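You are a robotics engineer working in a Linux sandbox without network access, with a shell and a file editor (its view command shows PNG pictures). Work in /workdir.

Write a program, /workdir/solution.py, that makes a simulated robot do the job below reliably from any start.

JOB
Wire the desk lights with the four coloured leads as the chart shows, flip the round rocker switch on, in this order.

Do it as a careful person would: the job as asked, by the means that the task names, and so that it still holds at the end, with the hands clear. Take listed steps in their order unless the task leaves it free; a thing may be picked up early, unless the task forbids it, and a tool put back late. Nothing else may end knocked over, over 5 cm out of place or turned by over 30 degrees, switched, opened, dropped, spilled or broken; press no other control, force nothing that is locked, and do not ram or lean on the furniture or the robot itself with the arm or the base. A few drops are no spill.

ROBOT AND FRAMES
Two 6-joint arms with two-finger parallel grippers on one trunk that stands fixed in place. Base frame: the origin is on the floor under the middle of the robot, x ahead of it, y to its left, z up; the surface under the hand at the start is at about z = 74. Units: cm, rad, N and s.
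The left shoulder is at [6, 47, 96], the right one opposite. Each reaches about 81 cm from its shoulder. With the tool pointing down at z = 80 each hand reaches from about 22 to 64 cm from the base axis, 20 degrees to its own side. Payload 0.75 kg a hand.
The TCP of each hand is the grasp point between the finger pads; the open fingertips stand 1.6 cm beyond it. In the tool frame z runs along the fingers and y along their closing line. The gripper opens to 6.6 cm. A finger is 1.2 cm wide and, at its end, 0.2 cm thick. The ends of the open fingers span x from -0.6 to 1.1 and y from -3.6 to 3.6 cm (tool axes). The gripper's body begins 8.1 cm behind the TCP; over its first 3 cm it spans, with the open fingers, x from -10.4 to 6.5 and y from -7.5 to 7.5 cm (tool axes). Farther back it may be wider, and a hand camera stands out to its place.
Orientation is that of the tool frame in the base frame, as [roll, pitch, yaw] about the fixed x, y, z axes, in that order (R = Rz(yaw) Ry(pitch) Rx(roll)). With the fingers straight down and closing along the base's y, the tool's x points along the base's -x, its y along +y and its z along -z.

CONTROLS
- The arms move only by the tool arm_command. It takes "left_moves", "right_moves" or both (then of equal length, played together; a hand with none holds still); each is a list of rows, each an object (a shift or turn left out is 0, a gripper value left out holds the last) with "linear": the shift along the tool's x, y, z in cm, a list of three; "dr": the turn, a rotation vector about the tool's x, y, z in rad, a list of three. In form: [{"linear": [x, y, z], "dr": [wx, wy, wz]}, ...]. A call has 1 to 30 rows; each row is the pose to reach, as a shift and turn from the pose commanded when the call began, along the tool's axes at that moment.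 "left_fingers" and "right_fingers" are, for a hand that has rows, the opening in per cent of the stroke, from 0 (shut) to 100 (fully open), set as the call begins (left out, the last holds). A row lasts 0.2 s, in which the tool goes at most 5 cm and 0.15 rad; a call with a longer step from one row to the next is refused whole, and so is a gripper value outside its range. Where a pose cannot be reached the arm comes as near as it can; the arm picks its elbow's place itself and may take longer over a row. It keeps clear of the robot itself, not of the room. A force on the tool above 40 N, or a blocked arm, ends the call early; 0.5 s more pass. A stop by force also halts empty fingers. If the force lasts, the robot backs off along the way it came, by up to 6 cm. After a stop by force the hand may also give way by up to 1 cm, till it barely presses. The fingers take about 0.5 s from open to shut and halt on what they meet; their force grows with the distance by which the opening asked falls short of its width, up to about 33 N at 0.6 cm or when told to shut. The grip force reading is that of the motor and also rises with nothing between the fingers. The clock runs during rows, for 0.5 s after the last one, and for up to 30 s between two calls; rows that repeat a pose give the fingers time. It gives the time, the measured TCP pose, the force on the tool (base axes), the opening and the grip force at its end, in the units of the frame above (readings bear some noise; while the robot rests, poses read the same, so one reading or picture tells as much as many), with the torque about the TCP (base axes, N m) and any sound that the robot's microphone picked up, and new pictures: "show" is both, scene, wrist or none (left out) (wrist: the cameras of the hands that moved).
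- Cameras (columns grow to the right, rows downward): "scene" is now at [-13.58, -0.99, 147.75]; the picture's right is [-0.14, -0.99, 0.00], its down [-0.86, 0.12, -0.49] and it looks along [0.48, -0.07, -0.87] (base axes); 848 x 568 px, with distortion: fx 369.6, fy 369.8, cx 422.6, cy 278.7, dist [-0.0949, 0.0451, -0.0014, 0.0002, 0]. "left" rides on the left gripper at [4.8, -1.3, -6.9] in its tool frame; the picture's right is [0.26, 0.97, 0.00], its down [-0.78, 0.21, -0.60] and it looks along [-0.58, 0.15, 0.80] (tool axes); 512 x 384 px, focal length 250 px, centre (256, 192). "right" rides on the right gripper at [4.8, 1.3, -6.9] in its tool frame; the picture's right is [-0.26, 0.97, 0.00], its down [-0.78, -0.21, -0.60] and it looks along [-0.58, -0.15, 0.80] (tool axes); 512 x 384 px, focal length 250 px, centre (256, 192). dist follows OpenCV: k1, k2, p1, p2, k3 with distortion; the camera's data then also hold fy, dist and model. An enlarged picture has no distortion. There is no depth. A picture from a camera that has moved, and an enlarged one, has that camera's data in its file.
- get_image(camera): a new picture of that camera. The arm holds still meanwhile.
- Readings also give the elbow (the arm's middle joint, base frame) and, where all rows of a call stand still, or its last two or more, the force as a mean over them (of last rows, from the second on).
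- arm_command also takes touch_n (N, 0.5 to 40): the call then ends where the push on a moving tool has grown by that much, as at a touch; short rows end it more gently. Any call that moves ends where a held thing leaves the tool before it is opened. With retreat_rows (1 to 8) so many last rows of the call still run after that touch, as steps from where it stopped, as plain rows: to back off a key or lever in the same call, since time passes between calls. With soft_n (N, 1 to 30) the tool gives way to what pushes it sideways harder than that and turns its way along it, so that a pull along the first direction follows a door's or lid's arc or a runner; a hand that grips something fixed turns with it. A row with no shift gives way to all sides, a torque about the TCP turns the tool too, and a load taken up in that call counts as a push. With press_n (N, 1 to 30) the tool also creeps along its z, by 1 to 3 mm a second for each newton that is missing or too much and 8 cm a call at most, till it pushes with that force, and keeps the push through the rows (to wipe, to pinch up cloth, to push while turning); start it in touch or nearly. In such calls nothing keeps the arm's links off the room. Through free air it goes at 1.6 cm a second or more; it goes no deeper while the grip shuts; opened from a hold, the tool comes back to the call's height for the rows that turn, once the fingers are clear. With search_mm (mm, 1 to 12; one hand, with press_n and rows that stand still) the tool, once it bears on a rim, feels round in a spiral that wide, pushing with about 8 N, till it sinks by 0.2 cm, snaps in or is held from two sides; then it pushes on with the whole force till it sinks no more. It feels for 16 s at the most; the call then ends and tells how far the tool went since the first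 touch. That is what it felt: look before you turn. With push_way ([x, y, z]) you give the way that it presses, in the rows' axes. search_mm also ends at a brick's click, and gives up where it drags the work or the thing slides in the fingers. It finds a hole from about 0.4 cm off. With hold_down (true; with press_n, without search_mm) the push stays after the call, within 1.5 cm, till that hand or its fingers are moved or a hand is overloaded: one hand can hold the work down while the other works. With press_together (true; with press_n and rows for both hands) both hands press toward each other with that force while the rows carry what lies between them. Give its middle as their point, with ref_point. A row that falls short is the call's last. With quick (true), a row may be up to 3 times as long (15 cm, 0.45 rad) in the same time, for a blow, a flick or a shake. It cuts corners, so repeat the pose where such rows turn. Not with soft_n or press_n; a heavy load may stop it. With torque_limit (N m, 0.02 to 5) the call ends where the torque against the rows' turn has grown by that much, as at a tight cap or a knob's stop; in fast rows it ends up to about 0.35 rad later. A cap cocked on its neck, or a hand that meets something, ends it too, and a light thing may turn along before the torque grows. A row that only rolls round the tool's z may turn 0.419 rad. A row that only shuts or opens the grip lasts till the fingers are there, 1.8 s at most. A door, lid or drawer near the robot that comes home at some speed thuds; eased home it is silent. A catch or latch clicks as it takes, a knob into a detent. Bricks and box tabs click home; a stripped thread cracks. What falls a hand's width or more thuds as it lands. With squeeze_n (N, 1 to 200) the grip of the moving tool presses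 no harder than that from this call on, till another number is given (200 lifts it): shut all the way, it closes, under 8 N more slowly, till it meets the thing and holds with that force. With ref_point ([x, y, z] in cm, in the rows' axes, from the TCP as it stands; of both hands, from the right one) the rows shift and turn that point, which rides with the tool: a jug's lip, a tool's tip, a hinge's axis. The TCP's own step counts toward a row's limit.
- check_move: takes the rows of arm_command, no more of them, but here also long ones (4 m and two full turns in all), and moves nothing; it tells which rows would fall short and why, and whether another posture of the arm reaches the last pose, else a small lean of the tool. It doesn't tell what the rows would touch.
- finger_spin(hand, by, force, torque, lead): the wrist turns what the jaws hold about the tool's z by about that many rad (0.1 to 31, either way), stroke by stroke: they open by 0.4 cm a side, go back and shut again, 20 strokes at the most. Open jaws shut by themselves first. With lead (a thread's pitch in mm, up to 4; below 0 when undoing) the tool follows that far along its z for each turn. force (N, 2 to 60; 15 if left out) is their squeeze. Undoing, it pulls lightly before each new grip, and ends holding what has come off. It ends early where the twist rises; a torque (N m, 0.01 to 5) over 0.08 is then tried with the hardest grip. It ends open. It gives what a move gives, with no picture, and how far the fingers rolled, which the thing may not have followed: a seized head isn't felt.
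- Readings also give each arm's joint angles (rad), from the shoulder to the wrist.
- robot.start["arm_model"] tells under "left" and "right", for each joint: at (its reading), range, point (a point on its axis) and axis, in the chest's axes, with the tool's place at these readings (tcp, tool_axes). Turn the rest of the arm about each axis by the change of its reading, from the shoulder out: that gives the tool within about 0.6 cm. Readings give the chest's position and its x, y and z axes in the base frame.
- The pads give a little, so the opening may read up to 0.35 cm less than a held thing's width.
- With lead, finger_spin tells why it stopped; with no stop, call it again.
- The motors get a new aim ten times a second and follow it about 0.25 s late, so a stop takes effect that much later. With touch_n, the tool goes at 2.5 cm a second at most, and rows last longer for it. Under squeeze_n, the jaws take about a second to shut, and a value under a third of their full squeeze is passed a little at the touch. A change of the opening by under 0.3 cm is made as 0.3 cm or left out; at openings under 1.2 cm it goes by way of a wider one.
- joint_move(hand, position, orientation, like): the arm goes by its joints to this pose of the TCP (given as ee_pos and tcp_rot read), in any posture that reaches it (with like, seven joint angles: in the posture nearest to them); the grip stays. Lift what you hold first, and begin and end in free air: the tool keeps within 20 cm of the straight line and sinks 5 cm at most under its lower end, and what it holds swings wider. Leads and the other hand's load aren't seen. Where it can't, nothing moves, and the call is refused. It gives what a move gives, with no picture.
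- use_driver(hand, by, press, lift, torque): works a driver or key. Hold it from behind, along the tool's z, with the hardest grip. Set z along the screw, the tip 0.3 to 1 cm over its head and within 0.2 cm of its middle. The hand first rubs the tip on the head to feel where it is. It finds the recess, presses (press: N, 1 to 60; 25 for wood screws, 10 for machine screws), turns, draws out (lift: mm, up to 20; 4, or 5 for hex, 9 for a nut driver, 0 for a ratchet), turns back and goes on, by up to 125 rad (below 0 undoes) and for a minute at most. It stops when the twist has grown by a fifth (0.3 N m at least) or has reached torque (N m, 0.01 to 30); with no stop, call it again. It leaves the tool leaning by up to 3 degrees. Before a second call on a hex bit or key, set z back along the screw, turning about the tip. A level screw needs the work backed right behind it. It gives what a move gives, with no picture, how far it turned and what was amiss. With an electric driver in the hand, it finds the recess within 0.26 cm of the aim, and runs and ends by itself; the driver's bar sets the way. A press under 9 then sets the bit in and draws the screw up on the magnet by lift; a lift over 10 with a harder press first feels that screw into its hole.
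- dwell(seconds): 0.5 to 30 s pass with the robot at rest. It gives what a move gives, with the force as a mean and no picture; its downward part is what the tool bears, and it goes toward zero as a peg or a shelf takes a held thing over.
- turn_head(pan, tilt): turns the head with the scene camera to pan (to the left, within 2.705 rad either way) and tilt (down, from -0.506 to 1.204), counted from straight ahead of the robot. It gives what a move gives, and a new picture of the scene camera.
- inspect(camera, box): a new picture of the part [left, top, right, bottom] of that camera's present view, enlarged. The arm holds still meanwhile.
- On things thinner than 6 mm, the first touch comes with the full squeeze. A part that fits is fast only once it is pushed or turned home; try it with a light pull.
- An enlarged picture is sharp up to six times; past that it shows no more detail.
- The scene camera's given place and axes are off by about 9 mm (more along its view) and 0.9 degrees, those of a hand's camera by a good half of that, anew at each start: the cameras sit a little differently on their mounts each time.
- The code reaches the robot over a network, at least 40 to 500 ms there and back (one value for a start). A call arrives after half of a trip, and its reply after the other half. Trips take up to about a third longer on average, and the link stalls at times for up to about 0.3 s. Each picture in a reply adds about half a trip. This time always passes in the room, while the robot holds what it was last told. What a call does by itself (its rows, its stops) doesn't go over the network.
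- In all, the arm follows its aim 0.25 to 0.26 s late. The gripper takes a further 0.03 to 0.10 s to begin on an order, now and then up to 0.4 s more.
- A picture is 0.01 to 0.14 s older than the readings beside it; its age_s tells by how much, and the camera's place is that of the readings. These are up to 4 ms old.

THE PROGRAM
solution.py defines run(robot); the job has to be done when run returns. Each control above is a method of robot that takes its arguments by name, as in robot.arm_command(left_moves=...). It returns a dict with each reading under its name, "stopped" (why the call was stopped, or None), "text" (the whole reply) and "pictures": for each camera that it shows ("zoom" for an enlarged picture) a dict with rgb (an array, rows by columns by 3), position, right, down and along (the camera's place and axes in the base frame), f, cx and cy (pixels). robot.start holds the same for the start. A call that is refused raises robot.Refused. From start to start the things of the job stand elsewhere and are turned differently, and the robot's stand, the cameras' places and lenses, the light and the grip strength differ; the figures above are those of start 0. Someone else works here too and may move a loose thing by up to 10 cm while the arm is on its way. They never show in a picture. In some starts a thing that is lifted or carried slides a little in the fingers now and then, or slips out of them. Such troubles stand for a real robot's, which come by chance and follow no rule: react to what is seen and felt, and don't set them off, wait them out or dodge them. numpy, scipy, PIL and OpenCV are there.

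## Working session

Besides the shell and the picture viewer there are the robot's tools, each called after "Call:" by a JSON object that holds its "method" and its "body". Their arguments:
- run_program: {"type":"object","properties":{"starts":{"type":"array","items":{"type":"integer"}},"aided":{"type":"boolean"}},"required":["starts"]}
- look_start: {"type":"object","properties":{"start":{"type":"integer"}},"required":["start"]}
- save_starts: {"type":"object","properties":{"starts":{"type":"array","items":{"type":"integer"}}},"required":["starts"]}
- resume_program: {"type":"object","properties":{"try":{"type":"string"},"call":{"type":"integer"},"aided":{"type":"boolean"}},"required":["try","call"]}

Start 0 reads:
time_s: 0.0
left_ee_pos: [34.04, 24.33, 109.67]
left_tcp_rot: [3.131, -0.011, 3.14]
left_force: [1.1, 0.3, 0.2]
left_torque: [0.01, 0.03, -0.04]
left_grip_width: 6.6
left_grip_force: 0.1
left_joint angles: [0.681, 0.023, 0.0, 1.422, 0.0, 1.712, 0.677]
left_elbow: [11.1, 42.78, 125.9]
right_ee_pos: [34.64, -6.42, 101.0]
right_tcp_rot: [-3.128, -0.01, -3.136]
right_force: [0.4, -0.2, 0.3]
right_torque: [0.03, -0.01, 0.0]
right_grip_width: 6.6
right_grip_force: 0.1
right_joint angles: [0.956, 0.522, 0.0, 0.984, 0.002, 1.653, 0.949]
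right_elbow: [17.61, -30.59, 119.01]
chest position: [0.01, -0.0, 96.02]
chest axes: [[1.0, -0.0002, 0.0], [0.0002, 1.0, 0.0], [0.0, 0.0, 1.0]]
head pan, tilt: [-0.14, 1.061]
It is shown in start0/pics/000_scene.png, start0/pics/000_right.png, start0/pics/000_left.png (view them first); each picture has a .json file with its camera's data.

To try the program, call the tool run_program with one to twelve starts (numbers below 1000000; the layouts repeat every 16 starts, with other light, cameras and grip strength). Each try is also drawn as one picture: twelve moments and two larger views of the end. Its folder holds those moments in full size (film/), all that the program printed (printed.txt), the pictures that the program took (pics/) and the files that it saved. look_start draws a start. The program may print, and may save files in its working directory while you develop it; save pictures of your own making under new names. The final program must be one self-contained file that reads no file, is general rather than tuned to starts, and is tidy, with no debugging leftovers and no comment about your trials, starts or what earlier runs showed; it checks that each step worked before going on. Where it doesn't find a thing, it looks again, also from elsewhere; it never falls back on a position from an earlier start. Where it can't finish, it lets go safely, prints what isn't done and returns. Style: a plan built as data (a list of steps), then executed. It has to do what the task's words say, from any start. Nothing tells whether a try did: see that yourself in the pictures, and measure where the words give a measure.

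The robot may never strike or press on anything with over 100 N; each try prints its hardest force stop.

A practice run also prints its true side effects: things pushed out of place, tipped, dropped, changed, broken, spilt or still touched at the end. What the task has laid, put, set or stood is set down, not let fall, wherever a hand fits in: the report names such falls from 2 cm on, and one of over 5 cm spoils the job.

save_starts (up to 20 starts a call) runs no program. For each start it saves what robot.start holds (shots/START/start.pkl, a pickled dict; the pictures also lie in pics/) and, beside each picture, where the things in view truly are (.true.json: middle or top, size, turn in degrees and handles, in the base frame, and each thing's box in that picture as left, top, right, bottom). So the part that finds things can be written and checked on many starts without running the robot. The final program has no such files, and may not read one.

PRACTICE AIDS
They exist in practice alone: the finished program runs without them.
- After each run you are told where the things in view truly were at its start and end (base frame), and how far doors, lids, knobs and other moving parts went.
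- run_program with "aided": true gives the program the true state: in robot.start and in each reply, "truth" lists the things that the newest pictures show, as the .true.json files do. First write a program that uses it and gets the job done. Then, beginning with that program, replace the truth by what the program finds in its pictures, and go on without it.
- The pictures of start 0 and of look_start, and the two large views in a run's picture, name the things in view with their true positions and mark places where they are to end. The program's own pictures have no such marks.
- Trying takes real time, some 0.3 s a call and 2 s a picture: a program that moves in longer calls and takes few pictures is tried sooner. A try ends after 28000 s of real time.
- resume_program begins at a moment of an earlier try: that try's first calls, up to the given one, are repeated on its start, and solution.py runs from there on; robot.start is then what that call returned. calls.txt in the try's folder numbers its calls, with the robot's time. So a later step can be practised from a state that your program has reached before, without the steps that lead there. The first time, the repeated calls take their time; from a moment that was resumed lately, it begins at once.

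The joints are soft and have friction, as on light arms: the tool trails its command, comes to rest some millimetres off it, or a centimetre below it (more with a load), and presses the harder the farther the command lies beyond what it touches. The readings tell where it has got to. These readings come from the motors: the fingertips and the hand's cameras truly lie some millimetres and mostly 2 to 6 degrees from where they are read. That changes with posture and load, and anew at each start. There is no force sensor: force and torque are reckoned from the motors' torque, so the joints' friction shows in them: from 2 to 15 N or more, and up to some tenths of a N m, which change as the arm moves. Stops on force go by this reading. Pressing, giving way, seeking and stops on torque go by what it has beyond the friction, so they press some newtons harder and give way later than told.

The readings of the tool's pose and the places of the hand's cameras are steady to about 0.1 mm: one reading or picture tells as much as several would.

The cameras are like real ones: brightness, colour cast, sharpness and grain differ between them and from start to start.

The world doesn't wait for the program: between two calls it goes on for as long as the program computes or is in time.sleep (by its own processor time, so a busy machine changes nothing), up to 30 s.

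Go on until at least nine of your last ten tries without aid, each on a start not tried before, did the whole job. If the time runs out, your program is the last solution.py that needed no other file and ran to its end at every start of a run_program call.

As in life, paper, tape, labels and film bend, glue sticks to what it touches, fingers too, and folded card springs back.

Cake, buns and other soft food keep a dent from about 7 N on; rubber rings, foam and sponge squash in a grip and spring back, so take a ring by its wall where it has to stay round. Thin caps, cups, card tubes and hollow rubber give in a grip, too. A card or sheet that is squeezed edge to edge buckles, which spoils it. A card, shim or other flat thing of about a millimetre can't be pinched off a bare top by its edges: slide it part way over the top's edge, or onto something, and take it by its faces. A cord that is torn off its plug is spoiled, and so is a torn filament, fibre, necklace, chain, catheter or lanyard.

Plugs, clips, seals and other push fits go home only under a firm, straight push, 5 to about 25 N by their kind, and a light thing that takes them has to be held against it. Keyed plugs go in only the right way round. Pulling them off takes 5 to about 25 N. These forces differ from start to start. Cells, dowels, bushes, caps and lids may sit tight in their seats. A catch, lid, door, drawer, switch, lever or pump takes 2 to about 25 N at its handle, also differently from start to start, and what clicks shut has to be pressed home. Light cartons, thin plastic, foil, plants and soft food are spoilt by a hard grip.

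```bash
cd /workdir; ls -laR . | head -50; cat start0/pics/*.json
```

```text
.:
total 16
drwxr-xr-x  4 agent agent 4096 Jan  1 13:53 .
drwxr-xr-x 22 root  root  4096 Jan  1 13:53 ..
drwxr-xr-x  2 agent agent 4096 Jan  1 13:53 pics
drwxr-xr-x  3 agent agent 4096 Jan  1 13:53 start0

./pics:
total 8
drwxr-xr-x 2 agent agent 4096 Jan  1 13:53 .
drwxr-xr-x 4 agent agent 4096 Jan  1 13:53 ..

./start0:
total 12
drwxr-xr-x 3 agent agent 4096 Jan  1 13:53 .
drwxr-xr-x 4 agent agent 4096 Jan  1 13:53 ..
drwxr-xr-x 2 agent agent 4096 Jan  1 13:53 pics

./start0/pics:
total 1180
drwxr-xr-x 2 agent agent   4096 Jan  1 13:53 .
drwxr-xr-x 3 agent agent   4096 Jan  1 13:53 ..
-rw-r--r-- 1 agent agent    195 Jan  1  1970 000_left.json
-rw-r--r-- 1 agent agent 313598 Jan  1  1970 000_left.png
-rw-r--r-- 1 agent agent    198 Jan  1  1970 000_right.json
-rw-r--r-- 1 agent agent 274903 Jan  1  1970 000_right.png
-rw-r--r-- 1 agent agent    276 Jan  1  1970 000_scene.json
-rw-r--r-- 1 agent agent 593439 Jan  1  1970 000_scene.png
{"position": [29.33, 23.03, 116.71], "right": [-0.2547, 0.967, 0.0114], "down": [0.7828, 0.1992, 0.5897], "along": [0.5679, 0.1591, -0.8076], "f": 250.0, "cx": 256.0, "cy": 192.0, "age_s": 0.106}{"position": [29.82, -5.12, 107.98], "right": [0.2499, 0.9681, -0.0178], "down": [0.7837, -0.1914, 0.5909], "along": [0.5687, -0.1616, -0.8066], "f": 250.0, "cx": 256.0, "cy": 192.0, "age_s": 0.098}{"position": [-13.58, -0.99, 147.75], "right": [-0.139, -0.9903, 0.0], "down": [-0.8647, 0.1214, -0.4874], "along": [0.4827, -0.0678, -0.8732], "f": 369.6, "cx": 422.6, "cy": 278.7, "fy": 369.8, "dist": [-0.0949, 0.0451, -0.0014, 0.0002, 0], "model": "radial", "age_s": 0.101}
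```

View /workdir/start0/pics/000_scene.png

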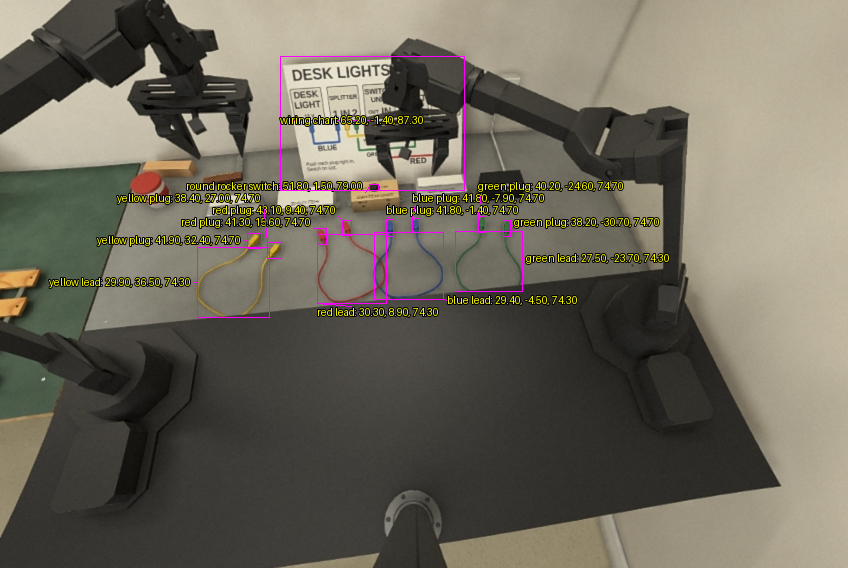

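View /workdir/start0/pics/000_right.png

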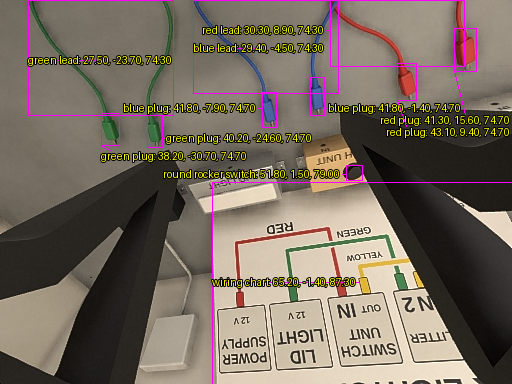

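View /workdir/start0/pics/000_left.png

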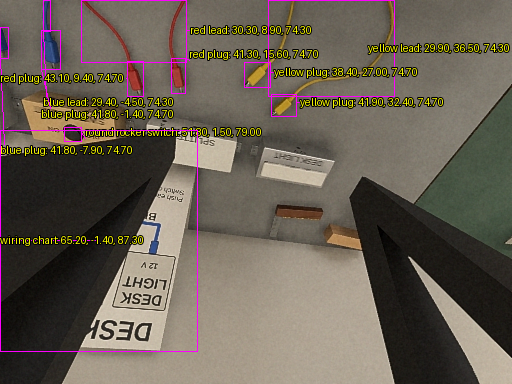

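Call:
{"method": "save_starts", "body": {"starts": [0,1,2,3,4,5,6,7,8,9,10,11,12,13,14,15]}}

```text
shots/0: start.pkl, pics/000_scene.true.json, pics/000_right.true.json, pics/000_left.true.json
shots/1: start.pkl, pics/000_scene.true.json, pics/000_right.true.json, pics/000_left.true.json
shots/2: start.pkl, pics/000_scene.true.json, pics/000_right.true.json, pics/000_left.true.json
shots/3: start.pkl, pics/000_scene.true.json, pics/000_right.true.json, pics/000_left.true.json
shots/4: start.pkl, pics/000_scene.true.json, pics/000_right.true.json, pics/000_left.true.json
shots/5: start.pkl, pics/000_scene.true.json, pics/000_right.true.json, pics/000_left.true.json
shots/6: start.pkl, pics/000_scene.true.json, pics/000_right.true.json, pics/000_left.true.json
shots/7: start.pkl, pics/000_scene.true.json, pics/000_right.true.json, pics/000_left.true.json
shots/8: start.pkl, pics/000_scene.true.json, pics/000_right.true.json, pics/000_left.true.json
shots/9: start.pkl, pics/000_scene.true.json, pics/000_right.true.json, pics/000_left.true.json
shots/10: start.pkl, pics/000_scene.true.json, pics/000_right.true.json, pics/000_left.true.json
shots/11: start.pkl, pics/000_scene.true.json, pics/000_right.true.json, pics/000_left.true.json
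shots/12: start.pkl, pics/000_scene.true.json, pics/000_right.true.json, pics/000_left.true.json
shots/13: start.pkl, pics/000_scene.true.json, pics/000_right.true.json, pics/000_left.true.json
shots/14: start.pkl, pics/000_scene.true.json, pics/000_right.true.json, pics/000_left.true.json
shots/15: start.pkl, pics/000_scene.true.json, pics/000_right.true.json, pics/000_left.true.json
```

Call:
{"method": "look_start", "body": {"start": 1}}

```text
time_s: 0.0
left_ee_pos: [32.84, 12.92, 99.15]
left_tcp_rot: [3.131, -0.01, 3.136]
left_force: [0.8, 0.5, 0.1]
left_torque: [-0.02, 0.01, 0.0]
left_grip_width: 6.6
left_grip_force: 0.1
left_joint angles: [0.902, 0.278, 0.0, 1.429, 0.002, 1.449, 0.897]
left_elbow: [14.69, 35.98, 123.2]
right_ee_pos: [36.12, -20.87, 104.96]
right_tcp_rot: [-3.131, -0.014, -3.14]
right_force: [-0.7, -0.2, -0.9]
right_torque: [0.03, 0.01, 0.01]
right_grip_width: 6.6
right_grip_force: 0.0
right_joint angles: [0.714, 0.145, 0.0, 1.422, 0.0, 1.592, 0.71]
right_elbow: [13.7, -40.3, 124.81]
chest position: [-0.01, -0.02, 96.0]
chest axes: [[1.0, -0.0002, 0.0], [0.0002, 1.0, 0.0], [0.0, 0.0, 1.0]]
head pan, tilt: [-0.045, 1.004]
pictures: runs/002_start1/pics/000_scene.png, runs/002_start1/pics/000_right.png, runs/002_start1/pics/000_left.png
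```

```bash
cd /workdir; ls shots/0 shots/0/pics; cat shots/0/pics/000_scene.true.json; python3 -c "
import pickle
d=pickle.load(open('shots/0/start.pkl','rb'))
for k,v in d.items():
    if k=='pictures':
        for c,p in v.items(): print(c,{a:(b if a!='rgb' else b.shape) for a,b in p.items()})
    else: print(k,v)
"; nproc; free -g; python3 -V; pip list 2>/dev/null
```

```text
shots/0:
pics
start.pkl

shots/0/pics:
000_left.json
000_left.png
000_left.true.json
000_right.json
000_right.png
000_right.true.json
000_scene.json
000_scene.png
000_scene.true.json
{"time_s": 0.0, "things": [{"name": "blue lead", "centre": [29.4, -4.5, 74.3], "corners": [[39.5, -7.9, 74.7], [39.6, -1.4, 74.7], [23.4, 0.9, 74.2], [24.6, -11.3, 74.2]], "top_z": 74.7, "box": [374, 232, 443, 299]}, {"name": "blue plug", "centre": [41.8, -1.4, 74.7], "size": [1.4, 1.4, 4.8], "yaw": -92.0, "tilt": 89, "foot_top_z": [74.0, 75.4], "box": [386, 219, 393, 236]}, {"name": "blue plug", "centre": [41.8, -7.9, 74.7], "size": [1.4, 1.4, 4.8], "yaw": -91.0, "tilt": 90, "foot_top_z": [74.0, 75.4], "box": [412, 218, 419, 232]}, {"name": "red lead", "centre": [30.3, 8.9, 74.3], "corners": [[41.0, 8.8, 74.7], [39.1, 14.9, 74.7], [23.3, 13.2, 74.2], [26.9, 1.3, 74.5]], "top_z": 74.7, "box": [317, 234, 386, 303]}, {"name": "red plug", "centre": [41.3, 15.6, 74.7], "size": [1.4, 1.4, 4.8], "yaw": -73.0, "tilt": 90, "foot_top_z": [74.0, 75.4], "box": [317, 228, 326, 244]}, {"name": "red plug", "centre": [43.1, 9.4, 74.7], "size": [1.4, 1.4, 4.8], "yaw": -73.0, "tilt": 90, "foot_top_z": [74.0, 75.4], "box": [342, 220, 351, 235]}, {"name": "green lead", "centre": [27.5, -23.7, 74.3], "corners": [[38.1, -23.9, 74.7], [23.8, -16.4, 74.2], [20.4, -27.9, 74.2], [36.1, -30.0, 74.7]], "top_z": 74.7, "box": [455, 231, 522,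 291]}, {"name": "green plug", "centre": [40.2, -24.6, 74.7], "size": [1.4, 1.4, 4.8], "yaw": -108.0, "tilt": 90, "foot_top_z": [74.0, 75.4], "box": [478, 216, 485, 232]}, {"name": "green plug", "centre": [38.2, -30.7, 74.7], "size": [1.4, 1.4, 4.8], "yaw": -108.0, "tilt": 90, "foot_top_z": [74.0, 75.4], "box": [503, 220, 510, 236]}, {"name": "yellow lead", "centre": [29.9, 36.5, 74.3], "corners": [[40.1, 33.6, 74.7], [28.3, 44.4, 74.2], [21.9, 34.4, 74.2], [36.5, 28.3, 74.7]], "top_z": 74.7, "box": [197, 247, 269, 317]}, {"name": "yellow plug", "centre": [41.9, 32.4, 74.7], "size": [1.4, 1.4, 4.8], "yaw": -123.0, "tilt": 90, "foot_top_z": [74.0, 75.4], "box": [247, 233, 261, 248]}, {"name": "yellow plug", "centre": [38.4, 27.0, 74.7], "size": [1.4, 1.4, 4.8], "yaw": -123.0, "tilt": 90, "foot_top_z": [74.0, 75.4], "box": [267, 242, 281, 258]}, {"name": "round rocker switch", "centre": [51.8, 1.5, 79.0], "moves": "turns", "axis": [1.0, 0.0, 0.0], "pivot": [51.8, 1.5, 78.7], "now": -10.0, "shut_open": [-10.0, 10.0], "box": [369, 184, 378, 190]}, {"name": "wiring chart", "centre": [65.2, -1.4, 87.3], "size": [42.0, 17.8, 26.5], "yaw": -91.0, "tilt": 0, "foot_top_z": [74.0, 100.5], "box": [280, 56, 464, 190]}]}stopped None
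text time_s: 0.0
left_ee_pos: [34.04, 24.33, 109.67]
left_tcp_rot: [3.131, -0.011, 3.14]
left_force: [1.1, 0.3, 0.2]
left_torque: [0.01, 0.03, -0.04]
left_grip_width: 6.6
left_grip_force: 0.1
left_joint angles: [0.681, 0.023, 0.0, 1.422, 0.0, 1.712, 0.677]
left_elbow: [11.1, 42.78, 125.9]
right_ee_pos: [34.64, -6.42, 101.0]
right_tcp_rot: [-3.128, -0.01, -3.136]
right_force: [0.4, -0.2, 0.3]
right_torque: [0.03, -0.01, 0.0]
right_grip_width: 6.6
right_grip_force: 0.1
right_joint angles: [0.956, 0.522, 0.0, 0.984, 0.002, 1.653, 0.949]
right_elbow: [17.61, -30.59, 119.01]
chest position: [0.01, -0.0, 96.02]
chest axes: [[1.0, -0.0002, 0.0], [0.0002, 1.0, 0.0], [0.0, 0.0, 1.0]]
head pan, tilt: [-0.14, 1.061]
time_s 0.0
left_ee_pos [34.04, 24.33, 109.67]
left_tcp_rot [3.131, -0.011, 3.14]
left_force [1.1, 0.3, 0.2]
left_torque [0.01, 0.03, -0.04]
left_grip_width 6.6
left_grip_force 0.1
left_joint angles [0.681, 0.023, 0.0, 1.422, 0.0, 1.712, 0.677]
left_elbow [11.1, 42.78, 125.9]
right_ee_pos [34.64, -6.42, 101.0]
right_tcp_rot [-3.128, -0.01, -3.136]
right_force [0.4, -0.2, 0.3]
right_torque [0.03, -0.01, 0.0]
right_grip_width 6.6
right_grip_force 0.1
right_joint angles [0.956, 0.522, 0.0, 0.984, 0.002, 1.653, 0.949]
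right_elbow [17.61, -30.59, 119.01]
chest position [0.01, -0.0, 96.02]
chest axes [[1.0, -0.0002, 0.0], [0.0002, 1.0, 0.0], [0.0, 0.0, 1.0]]
head pan, tilt [-0.14, 1.061]
scene {'position': array([-13.58,  -0.99, 147.75]), 'right': array([-0.139 , -0.9903,  0.    ]), 'down': array([-0.8647,  0.1214, -0.4874]), 'along': array([ 0.4827, -0.0678, -0.8732]), 'f': 369.6, 'cx': 422.6, 'cy': 278.7, 'fy': 369.8, 'dist': array([-0.0949,  0.0451, -0.0014,  0.0002,  0.    ]), 'model': 'radial', 'age_s': 0.101, 'rgb': (568, 848, 3)}
right {'position': array([ 29.82,  -5.12, 107.98]), 'right': array([ 0.2499,  0.9681, -0.0178]), 'down': array([ 0.7837, -0.1914,  0.5909]), 'along': array([ 0.5687, -0.1616, -0.8066]), 'f': 250.0, 'cx': 256.0, 'cy': 192.0, 'age_s': 0.098, 'rgb': (384, 512, 3)}
left {'position': array([ 29.33,  23.03, 116.71]), 'right': array([-0.2547,  0.967 ,  0.0114]), 'down': array([0.7828, 0.1992, 0.5897]), 'along': array([ 0.5679,  0.1591, -0.8076]), 'f': 250.0, 'cx': 256.0, 'cy': 192.0, 'age_s': 0.106, 'rgb': (384, 512, 3)}
arm_model {'left': {'at': [0.68068, 0.02199, 0.0, 1.42262, -0.0007, 1.71217, 0.67789], 'range': [[-3.05433, 3.05433], [-1.81514, 1.22173], [0.0, 0.0], [0.03491, 3.10669], [-3.05433, 3.05433], [-1.8326, 2.19911], [-3.05433, 3.05433]], 'point': [[6.0, 47.0, -4.81], [6.0, 47.0, 0.0], [6.0, 47.0, 0.0], [11.14, 42.84, 29.86], [26.56, 30.35, 32.38], [34.27, 24.11, 33.64], [34.15, 24.22, 23.17]], 'axis': [[0.0, 0.0, -1.0], [0.6293, 0.7772, 0.0], [0.0, 0.0, 0.0], [0.6293, 0.7772, 0.0], [-0.771, 0.6243, -0.1259], [0.6292, 0.7772, 0.0007], [0.0114, -0.0101, 0.9999]], 'slides': [False, False, False, False, False, False, False], 'tcp': [34.05, 24.31, 13.67], 'tool_axes': [[-0.9999, 0.0018, 0.0106], [0.002, 0.9999, 0.0101], [-0.0106, 0.0101, -0.9999]]}, 'right':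 {'at': [0.95574, 0.5215, 0.0, 0.98524, 0.00105, 1.653, 0.94963], 'range': [[-3.05433, 3.05433], [-1.81514, 1.22173], [0.0, 0.0], [0.03491, 3.10669], [-3.05433, 3.05433], [-1.8326, 2.19911], [-3.05433, 3.05433]], 'point': [[6.0, -47.0, -4.8], [6.0, -47.0, 0.0], [6.0, -47.0, 0.0], [17.6, -30.57, 23.04], [29.12, -14.27, 24.32], [34.88, -6.12, 24.96], [34.76, -6.27, 14.49]], 'axis': [[0.0, 0.0, 1.0], [-0.8168, 0.577, 0.0], [0.0, 0.0, 0.0], [-0.8168, 0.577, 0.0], [0.5758, 0.8151, 0.064], [-0.8168, 0.5769, 0.001], [-0.0113, -0.0142, -0.9998]], 'slides': [False, False, False, False, False, False, False], 'tcp': [34.66, -6.4, 4.99], 'tool_axes': [[-0.9999, -0.0055, 0.0106], [-0.0056, 0.9999, -0.0141], [-0.0105, -0.0142, -0.9998]]}}
2
               total        used        free      shared  buff/cache   available
Mem:               3           0           3           0           0           3
Swap:              0           0           0
Python 3.13.15
```

View /workdir/runs/002_start1/pics/000_scene.png

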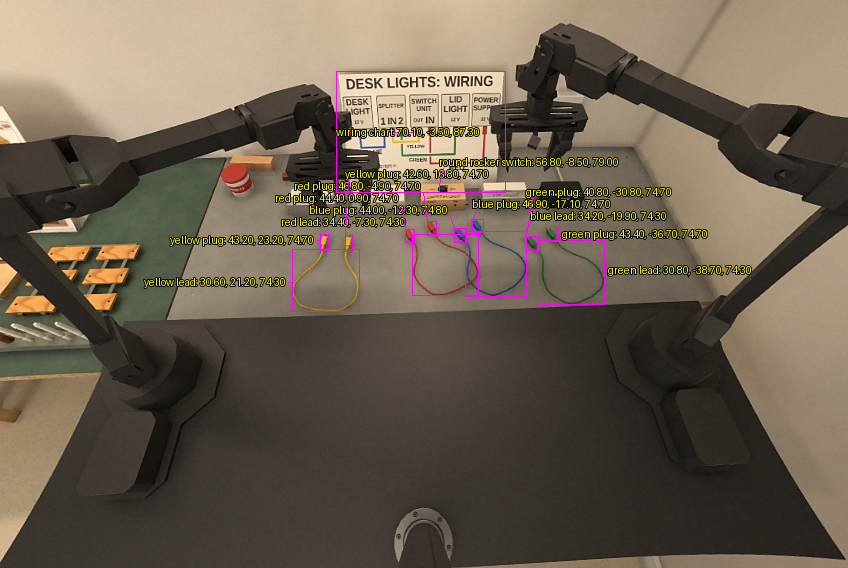

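```bash
cd /workdir; mkdir -p tmp; cat > tmp/m.py <<'E'
import pickle,cv2,numpy as np,json
for g in range(4):
    ims=[]
    for s in range(g*4,g*4+4):
        d=pickle.load(open(f'shots/{s}/start.pkl','rb'))
        im=d['pictures']['scene']['rgb'][20:340,150:700]
        ims.append(cv2.resize(im,None,fx=1.6,fy=1.6,interpolation=cv2.INTER_CUBIC))
    M=np.vstack([np.hstack(ims[:2]),np.hstack(ims[2:])])
    cv2.imwrite(f'tmp/m{g}.png',M[:,:,::-1])
for s in range(16):
    t=json.load(open(f'shots/{s}/pics/000_scene.true.json'))['things']
    print(s)
    for x in t:
        if 'lead' not in x['name']: print('   ',x['name'],x['centre'],x.get('yaw'),x.get('tilt'),x.get('size'),x.get('axis'),x.get('now'),x.get('shut_open'))
E
python3 tmp/m.py; python3 -c "
import cv2,scipy,numpy,PIL;print(cv2.__version__,scipy.__version__,numpy.__version__,PIL.__version__)"
```

```text
0
    blue plug [41.8, -1.4, 74.7] -92.0 89 [1.4, 1.4, 4.8] None None None
    blue plug [41.8, -7.9, 74.7] -91.0 90 [1.4, 1.4, 4.8] None None None
    red plug [41.3, 15.6, 74.7] -73.0 90 [1.4, 1.4, 4.8] None None None
    red plug [43.1, 9.4, 74.7] -73.0 90 [1.4, 1.4, 4.8] None None None
    green plug [40.2, -24.6, 74.7] -108.0 90 [1.4, 1.4, 4.8] None None None
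    green plug [38.2, -30.7, 74.7] -108.0 90 [1.4, 1.4, 4.8] None None None
    yellow plug [41.9, 32.4, 74.7] -123.0 90 [1.4, 1.4, 4.8] None None None
    yellow plug [38.4, 27.0, 74.7] -123.0 90 [1.4, 1.4, 4.8] None None None
    round rocker switch [51.8, 1.5, 79.0] None None None [1.0, 0.0, 0.0] -10.0 [-10.0, 10.0]
    wiring chart [65.2, -1.4, 87.3] -91.0 0 [42.0, 17.8, 26.5] None None None
1
    blue plug [44.0, -12.3, 74.8] -64.0 88 [1.4, 1.4, 4.8] None None None
    blue plug [46.9, -17.1, 74.7] -65.0 90 [1.4, 1.4, 4.8] None None None
    red plug [44.4, 0.9, 74.7] -67.0 90 [1.4, 1.4, 4.8] None None None
    red plug [46.8, -4.9, 74.7] -68.0 90 [1.4, 1.4, 4.8] None None None
    green plug [40.8, -30.8, 74.7] -66.0 90 [1.4, 1.4, 4.8] None None None
    green plug [43.4, -36.7, 74.7] -66.0 90 [1.4, 1.4, 4.8] None None None
    yellow plug [43.2, 23.2, 74.7] -96.0 90 [1.4, 1.4, 4.8] None None None
    yellow plug [42.6, 16.8, 74.7] -96.0 90 [1.4, 1.4, 4.8] None None None
    round rocker switch [56.8, -8.5, 79.0] None None None [1.0, 0.0, 0.0] -10.0 [-10.0, 10.0]
    wiring chart [70.1, -3.5, 87.3] -90.0 0 [42.0, 17.8, 26.5] None None None
2
    blue plug [44.3, -9.7, 74.7] -95.0 90 [1.4, 1.4, 4.8] None None None
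    blue plug [43.8, -16.1, 74.7] -95.0 90 [1.4, 1.4, 4.8] None None None
    red plug [42.1, 7.9, 74.7] -105.0 90 [1.4, 1.4, 4.8] None None None
    red plug [40.4, 1.7, 74.7] -105.0 90 [1.4, 1.4, 4.8] None None None
    green plug [39.8, -30.7, 74.7] -76.0 90 [1.4, 1.4, 4.8] None None None
    green plug [41.3, -36.9, 74.7] -76.0 90 [1.4, 1.4, 4.8] None None None
    yellow plug [44.4, 30.8, 74.7] -120.0 90 [1.4, 1.4, 4.8] None None None
    yellow plug [41.2, 25.3, 74.7] -120.0 90 [1.4, 1.4, 4.8] None None None
    round rocker switch [56.8, -3.5, 79.0] None None None [1.0, 0.0, 0.0] -10.0 [-10.0, 10.0]
    wiring chart [70.1, 1.5, 87.3] -90.0 0 [42.0, 17.8, 26.5] None None None
3
    blue plug [41.3, -4.6, 74.7] -101.0 90 [1.4, 1.4, 4.8] None None None
    blue plug [40.1, -10.9, 74.7] -101.0 90 [1.4, 1.4, 4.8] None None None
    red plug [38.9, 15.5, 74.7] -60.0 90 [1.4, 1.4, 4.8] None None None
    red plug [42.1, 9.9, 74.7] -59.0 90 [1.4, 1.4, 4.8] None None None
    green plug [38.3, -19.8, 74.7] -82.0 90 [1.4, 1.4, 4.8] None None None
    green plug [39.2, -26.1, 74.7] -82.0 90 [1.4, 1.4, 4.8] None None None
    yellow plug [38.7, 31.1, 74.7] -104.0 90 [1.4, 1.4, 4.8] None None None
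    yellow plug [37.1, 24.9, 74.7] -104.0 90 [1.4, 1.4, 4.8] None None None
    round rocker switch [51.8, 1.5, 79.0] None None None [1.0, 0.0, 0.0] -10.0 [-10.0, 10.0]
    wiring chart [65.1, 6.5, 87.3] -90.0 0 [42.0, 17.8, 26.5] None None None
4
    blue plug [42.3, -13.0, 74.7] -57.0 90 [1.4, 1.4, 4.8] None None None
    blue plug [45.7, -18.3, 74.7] -57.0 90 [1.4, 1.4, 4.8] None None None
    red plug [45.7, 6.4, 74.7] -105.0 90 [1.4, 1.4, 4.8] None None None
    red plug [44.0, 0.3, 74.7] -106.0 90 [1.4, 1.4, 4.8] None None None
    green plug [38.0, -22.7, 74.7] -68.0 90 [1.4, 1.4, 4.8] None None None
    green plug [39.8, -28.8, 74.7] -71.0 89 [1.4, 1.4, 4.8] None None None
    yellow plug [39.9, 21.6, 74.7] -88.0 90 [1.4, 1.4, 4.8] None None None
    yellow plug [39.6, 15.0, 74.7] -82.0 89 [1.4, 1.4, 4.8] None None None
    round rocker switch [56.8, -3.5, 79.0] None None None [1.0, 0.0, 0.0] -10.0 [-10.0, 10.0]
5
    blue plug [40.8, -14.9, 74.7] -54.0 90 [1.4, 1.4, 4.8] None None None
    blue plug [44.5, -20.1, 74.7] -54.0 90 [1.4, 1.4, 4.8] None None None
    red plug [46.7, 13.2, 74.7] -102.0 90 [1.4, 1.4, 4.8] None None None
    red plug [45.4, 6.9, 74.7] -102.0 90 [1.4, 1.4, 4.8] None None None
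    green plug [38.9, -33.6, 74.7] -106.0 89 [1.4, 1.4, 4.8] None None None
    green plug [37.3, -39.8, 74.7] -105.0 90 [1.4, 1.4, 4.8] None None None
    yellow plug [42.0, 21.0, 74.7] -111.0 90 [1.4, 1.4, 4.8] None None None
    yellow plug [39.7, 15.0, 74.7] -111.0 90 [1.4, 1.4, 4.8] None None None
    round rocker switch [56.8, -8.5, 79.0] None None None [1.0, 0.0, 0.0] -10.0 [-10.0, 10.0]
    wiring chart [70.5, -1.8, 87.3] -88.0 0 [42.0, 17.8, 26.5] None None None
6
    blue plug [42.0, -5.5, 74.7] -97.0 90 [1.4, 1.4, 4.8] None None None
    blue plug [40.5, -12.2, 74.7] -108.0 89 [1.4, 1.4, 4.8] None None None
    red plug [41.6, 17.1, 74.7] -116.0 90 [1.4, 1.4, 4.8] None None None
    red plug [38.8, 11.4, 74.7] -116.0 90 [1.4, 1.4, 4.8] None None None
    green plug [41.4, -18.2, 74.7] -108.0 90 [1.4, 1.4, 4.8] None None None
    green plug [39.5, -24.3, 74.7] -107.0 90 [1.4, 1.4, 4.8] None None None
    yellow plug [39.8, 33.6, 74.7] -119.0 90 [1.4, 1.4, 4.8] None None None
    yellow plug [36.7, 28.0, 74.7] -119.0 90 [1.4, 1.4, 4.8] None None None
    round rocker switch [51.8, 1.5, 79.0] None None None [1.0, 0.0, 0.0] -10.0 [-10.0, 10.0]
    try square [67.6, 43.6, 74.7] -85.0 0 [10.5, 9.7, 1.5] None None None
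    wiring chart [64.8, 4.9, 87.3] -90.0 0 [42.0, 17.8, 26.5] None None None
    hinge tub [59.5, 60.0, 77.4] -90.0 0 [7.3, 7.3, 6.8] None None None
7
    blue plug [41.1, -3.3, 74.7] -88.0 90 [1.4, 1.4, 4.8] None None None
    blue plug [41.3, -9.6, 74.7] -94.0 88 [1.4, 1.4, 4.8] None None None
    red plug [39.7, 7.2, 74.7] -58.0 90 [1.4, 1.4, 4.8] None None None
    red plug [44.6, 1.9, 74.7] -60.0 90 [1.4, 1.4, 4.8] None None None
    green plug [43.5, -18.4, 74.7] -104.0 90 [1.4, 1.4, 4.8] None None None
    green plug [41.8, -24.6, 74.7] -105.0 90 [1.4, 1.4, 4.8] None None None
    yellow plug [49.0, 19.1, 74.7] -91.0 90 [1.4, 1.4, 4.8] None None None
    yellow plug [48.8, 12.7, 74.7] -91.0 90 [1.4, 1.4, 4.8] None None None
    round rocker switch [56.8, -3.4, 79.0] None None None [1.0, 0.0, 0.0] -10.0 [-10.0, 10.0]
    wiring chart [69.7, 2.3, 87.3] -90.0 0 [42.0, 17.8, 26.5] None None None
8
    blue plug [42.6, -3.5, 74.7] -101.0 90 [1.4, 1.4, 4.8] None None None
    blue plug [40.0, -9.1, 74.7] -108.0 90 [1.4, 1.4, 4.8] None None None
    red plug [42.4, 12.2, 74.7] -85.0 90 [1.4, 1.4, 4.8] None None None
    red plug [42.8, 5.8, 74.7] -85.0 90 [1.4, 1.4, 4.8] None None None
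    green plug [42.5, -17.4, 74.7] -108.0 90 [1.4, 1.4, 4.8] None None None
    green plug [40.6, -23.4, 74.7] -108.0 90 [1.4, 1.4, 4.8] None None None
    yellow plug [43.6, 23.9, 74.7] -91.0 90 [1.4, 1.4, 4.8] None None None
    yellow plug [43.5, 17.8, 74.7] -94.0 90 [1.4, 1.4, 4.8] None None None
    round rocker switch [51.8, 1.5, 79.0] None None None [1.0, 0.0, 0.0] -10.0 [-10.0, 10.0]
    wiring chart [65.1, 6.5, 87.3] -90.0 0 [42.0, 17.8, 26.5] None None None
    try square [67.6, 43.6, 74.7] -85.0 0 [10.5, 9.7, 1.5] None None None
9
    blue plug [46.3, -7.8, 74.7] -101.0 90 [1.4, 1.4, 4.8] None None None
    blue plug [45.0, -14.1, 74.7] -101.0 90 [1.4, 1.4, 4.8] None None None
    red plug [49.0, 9.0, 74.7] -97.0 90 [1.4, 1.4, 4.8] None None None
    red plug [48.2, 2.6, 74.7] -97.0 90 [1.4, 1.4, 4.8] None None None
    green plug [48.8, -23.3, 74.7] -98.0 90 [1.4, 1.4, 4.8] None None None
    green plug [47.9, -29.7, 74.7] -98.0 90 [1.4, 1.4, 4.8] None None None
    yellow plug [43.0, 34.0, 74.7] -96.0 90 [1.4, 1.4, 4.8] None None None
    yellow plug [42.3, 27.6, 74.7] -96.0 90 [1.4, 1.4, 4.8] None None None
    round rocker switch [56.8, 1.5, 79.0] None None None [1.0, 0.0, 0.0] -10.0 [-10.0, 10.0]
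    wiring chart [70.1, 6.5, 87.3] -90.0 0 [42.0, 17.8, 26.5] None None None
    try square [72.6, 43.6, 74.7] -85.0 0 [10.5, 9.7, 1.5] None None None
10
    blue plug [37.9, 3.3, 74.7] -69.0 90 [1.4, 1.4, 4.8] None None None
    blue plug [40.2, -2.7, 74.7] -69.0 90 [1.4, 1.4, 4.8] None None None
    red plug [40.1, 14.0, 74.7] -56.0 90 [1.4, 1.4, 4.8] None None None
    red plug [43.7, 8.6, 74.7] -56.0 90 [1.4, 1.4, 4.8] None None None
    green plug [39.1, -24.3, 74.7] -67.0 90 [1.4, 1.4, 4.8] None None None
    green plug [41.6, -30.2, 74.7] -67.0 90 [1.4, 1.4, 4.8] None None None
    yellow plug [37.3, 28.0, 74.7] -75.0 90 [1.4, 1.4, 4.8] None None None
    yellow plug [38.9, 21.9, 74.7] -75.0 90 [1.4, 1.4, 4.8] None None None
    round rocker switch [51.8, 1.5, 79.0] None None None [1.0, 0.0, 0.0] -10.0 [-10.0, 10.0]
    wiring chart [65.2, 3.0, 87.3] -89.0 0 [42.0, 17.8, 26.5] None None None
    try square [67.6, 43.6, 74.7] -85.0 0 [10.5, 9.7, 1.5] None None None
11
    blue plug [41.3, -2.2, 74.7] -109.0 90 [1.4, 1.4, 4.8] None None None
    blue plug [39.1, -8.2, 74.7] -110.0 90 [1.4, 1.4, 4.8] None None None
    red plug [41.9, 14.2, 74.7] -96.0 90 [1.4, 1.4, 4.8] None None None
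    red plug [41.2, 7.8, 74.7] -96.0 90 [1.4, 1.4, 4.8] None None None
    green plug [44.3, -20.9, 74.7] -84.0 90 [1.4, 1.4, 4.8] None None None
    green plug [45.0, -27.3, 74.7] -84.0 90 [1.4, 1.4, 4.8] None None None
    yellow plug [43.7, 38.3, 74.7] -125.0 90 [1.4, 1.4, 4.8] None None None
    yellow plug [40.1, 33.1, 74.7] -125.0 90 [1.4, 1.4, 4.8] None None None
    round rocker switch [56.8, 1.5, 79.0] None None None [1.0, 0.0, 0.0] -10.0 [-10.0, 10.0]
    wiring chart [70.2, 6.2, 87.3] -90.0 0 [42.0, 17.8, 26.5] None None None
12
    blue plug [39.3, -9.4, 74.7] -52.0 89 [1.4, 1.4, 4.8] None None None
    blue plug [43.1, -14.5, 74.7] -53.0 90 [1.4, 1.4, 4.8] None None None
    red plug [38.0, 15.8, 74.7] -126.0 88 [1.4, 1.4, 4.8] None None None
    red plug [35.9, 11.5, 74.7] -123.0 89 [1.4, 1.4, 4.8] None None None
    green plug [43.3, -20.0, 74.8] -121.0 87 [1.4, 1.4, 4.8] None None None
    green plug [40.2, -25.5, 74.7] -130.0 89 [1.4, 1.4, 4.8] None None None
    yellow plug [35.5, 28.7, 74.7] -58.0 88 [1.4, 1.4, 4.8] None None None
    yellow plug [38.9, 23.3, 74.7] -55.0 90 [1.4, 1.4, 4.8] None None None
    round rocker switch [51.8, 1.6, 79.0] None None None [1.0, 0.0, 0.0] -10.0 [-10.0, 10.0]
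    wiring chart [65.1, 6.5, 87.3] -90.0 0 [42.0, 17.8, 26.5] None None None
13
    blue plug [41.8, -2.0, 74.8] -123.0 88 [1.4, 1.4, 4.8] None None None
    blue plug [38.4, -7.3, 74.7] -123.0 90 [1.4, 1.4, 4.8] None None None
    red plug [44.1, 8.8, 74.7] -90.0 90 [1.4, 1.4, 4.8] None None None
    red plug [44.3, 2.4, 74.7] -90.0 90 [1.4, 1.4, 4.8] None None None
    green plug [41.8, -17.1, 74.7] -66.0 90 [1.4, 1.4, 4.8] None None None
    green plug [44.3, -22.9, 74.7] -66.0 90 [1.4, 1.4, 4.8] None None None
    yellow plug [43.0, 26.6, 74.7] -65.0 90 [1.4, 1.4, 4.8] None None None
    yellow plug [45.7, 20.8, 74.7] -65.0 90 [1.4, 1.4, 4.8] None None None
    round rocker switch [56.8, 1.5, 79.0] None None None [1.0, 0.0, 0.0] -10.0 [-10.0, 10.0]
    wiring chart [70.4, 2.1, 87.3] -91.0 0 [42.0, 17.8, 26.5] None None None
14
    blue plug [43.5, -11.1, 74.7] -72.0 90 [1.4, 1.4, 4.8] None None None
    blue plug [46.6, -11.4, 74.7] -67.0 90 [1.4, 1.4, 4.8] None None None
    red plug [46.0, 7.2, 74.7] -79.0 90 [1.4, 1.4, 4.8] None None None
    red plug [47.2, 1.1, 74.7] -83.0 90 [1.4, 1.4, 4.8] None None None
    green plug [42.3, -29.6, 74.7] -65.0 90 [1.4, 1.4, 4.8] None None None
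    green plug [45.0, -35.5, 74.7] -65.0 90 [1.4, 1.4, 4.8] None None None
    yellow plug [42.0, 25.3, 74.7] -115.0 90 [1.4, 1.4, 4.8] None None None
    yellow plug [39.3, 19.6, 74.7] -115.0 90 [1.4, 1.4, 4.8] None None None
    round rocker switch [56.8, -8.4, 79.0] None None None [1.0, 0.0, 0.0] -10.0 [-10.0, 10.0]
    wiring chart [70.1, -3.5, 87.3] -90.0 0 [42.0, 17.8, 26.5] None None None
15
    blue plug [47.9, 5.3, 74.7] -109.0 90 [1.4, 1.4, 4.8] None None None
    blue plug [45.8, -0.7, 74.7] -109.0 90 [1.4, 1.4, 4.8] None None None
    red plug [48.1, 18.1, 74.8] -97.0 88 [1.4, 1.4, 4.8] None None None
    red plug [47.0, 11.8, 74.7] -97.0 88 [1.4, 1.4, 4.8] None None None
    green plug [38.1, -26.6, 74.7] -94.0 90 [1.4, 1.4, 4.8] None None None
    green plug [37.7, -33.0, 74.7] -94.0 90 [1.4, 1.4, 4.8] None None None
    yellow plug [44.8, 31.4, 74.7] -67.0 90 [1.4, 1.4, 4.8] None None None
    yellow plug [47.3, 25.5, 74.7] -67.0 90 [1.4, 1.4, 4.8] None None None
    round rocker switch [56.8, 1.6, 79.0] None None None [1.0, 0.0, 0.0] -10.0 [-10.0, 10.0]
    wiring chart [69.7, 5.5, 87.3] -90.0 0 [42.0, 17.8, 26.5] None None None
4.12.0 1.16.1 2.3.5 12.3.0
```

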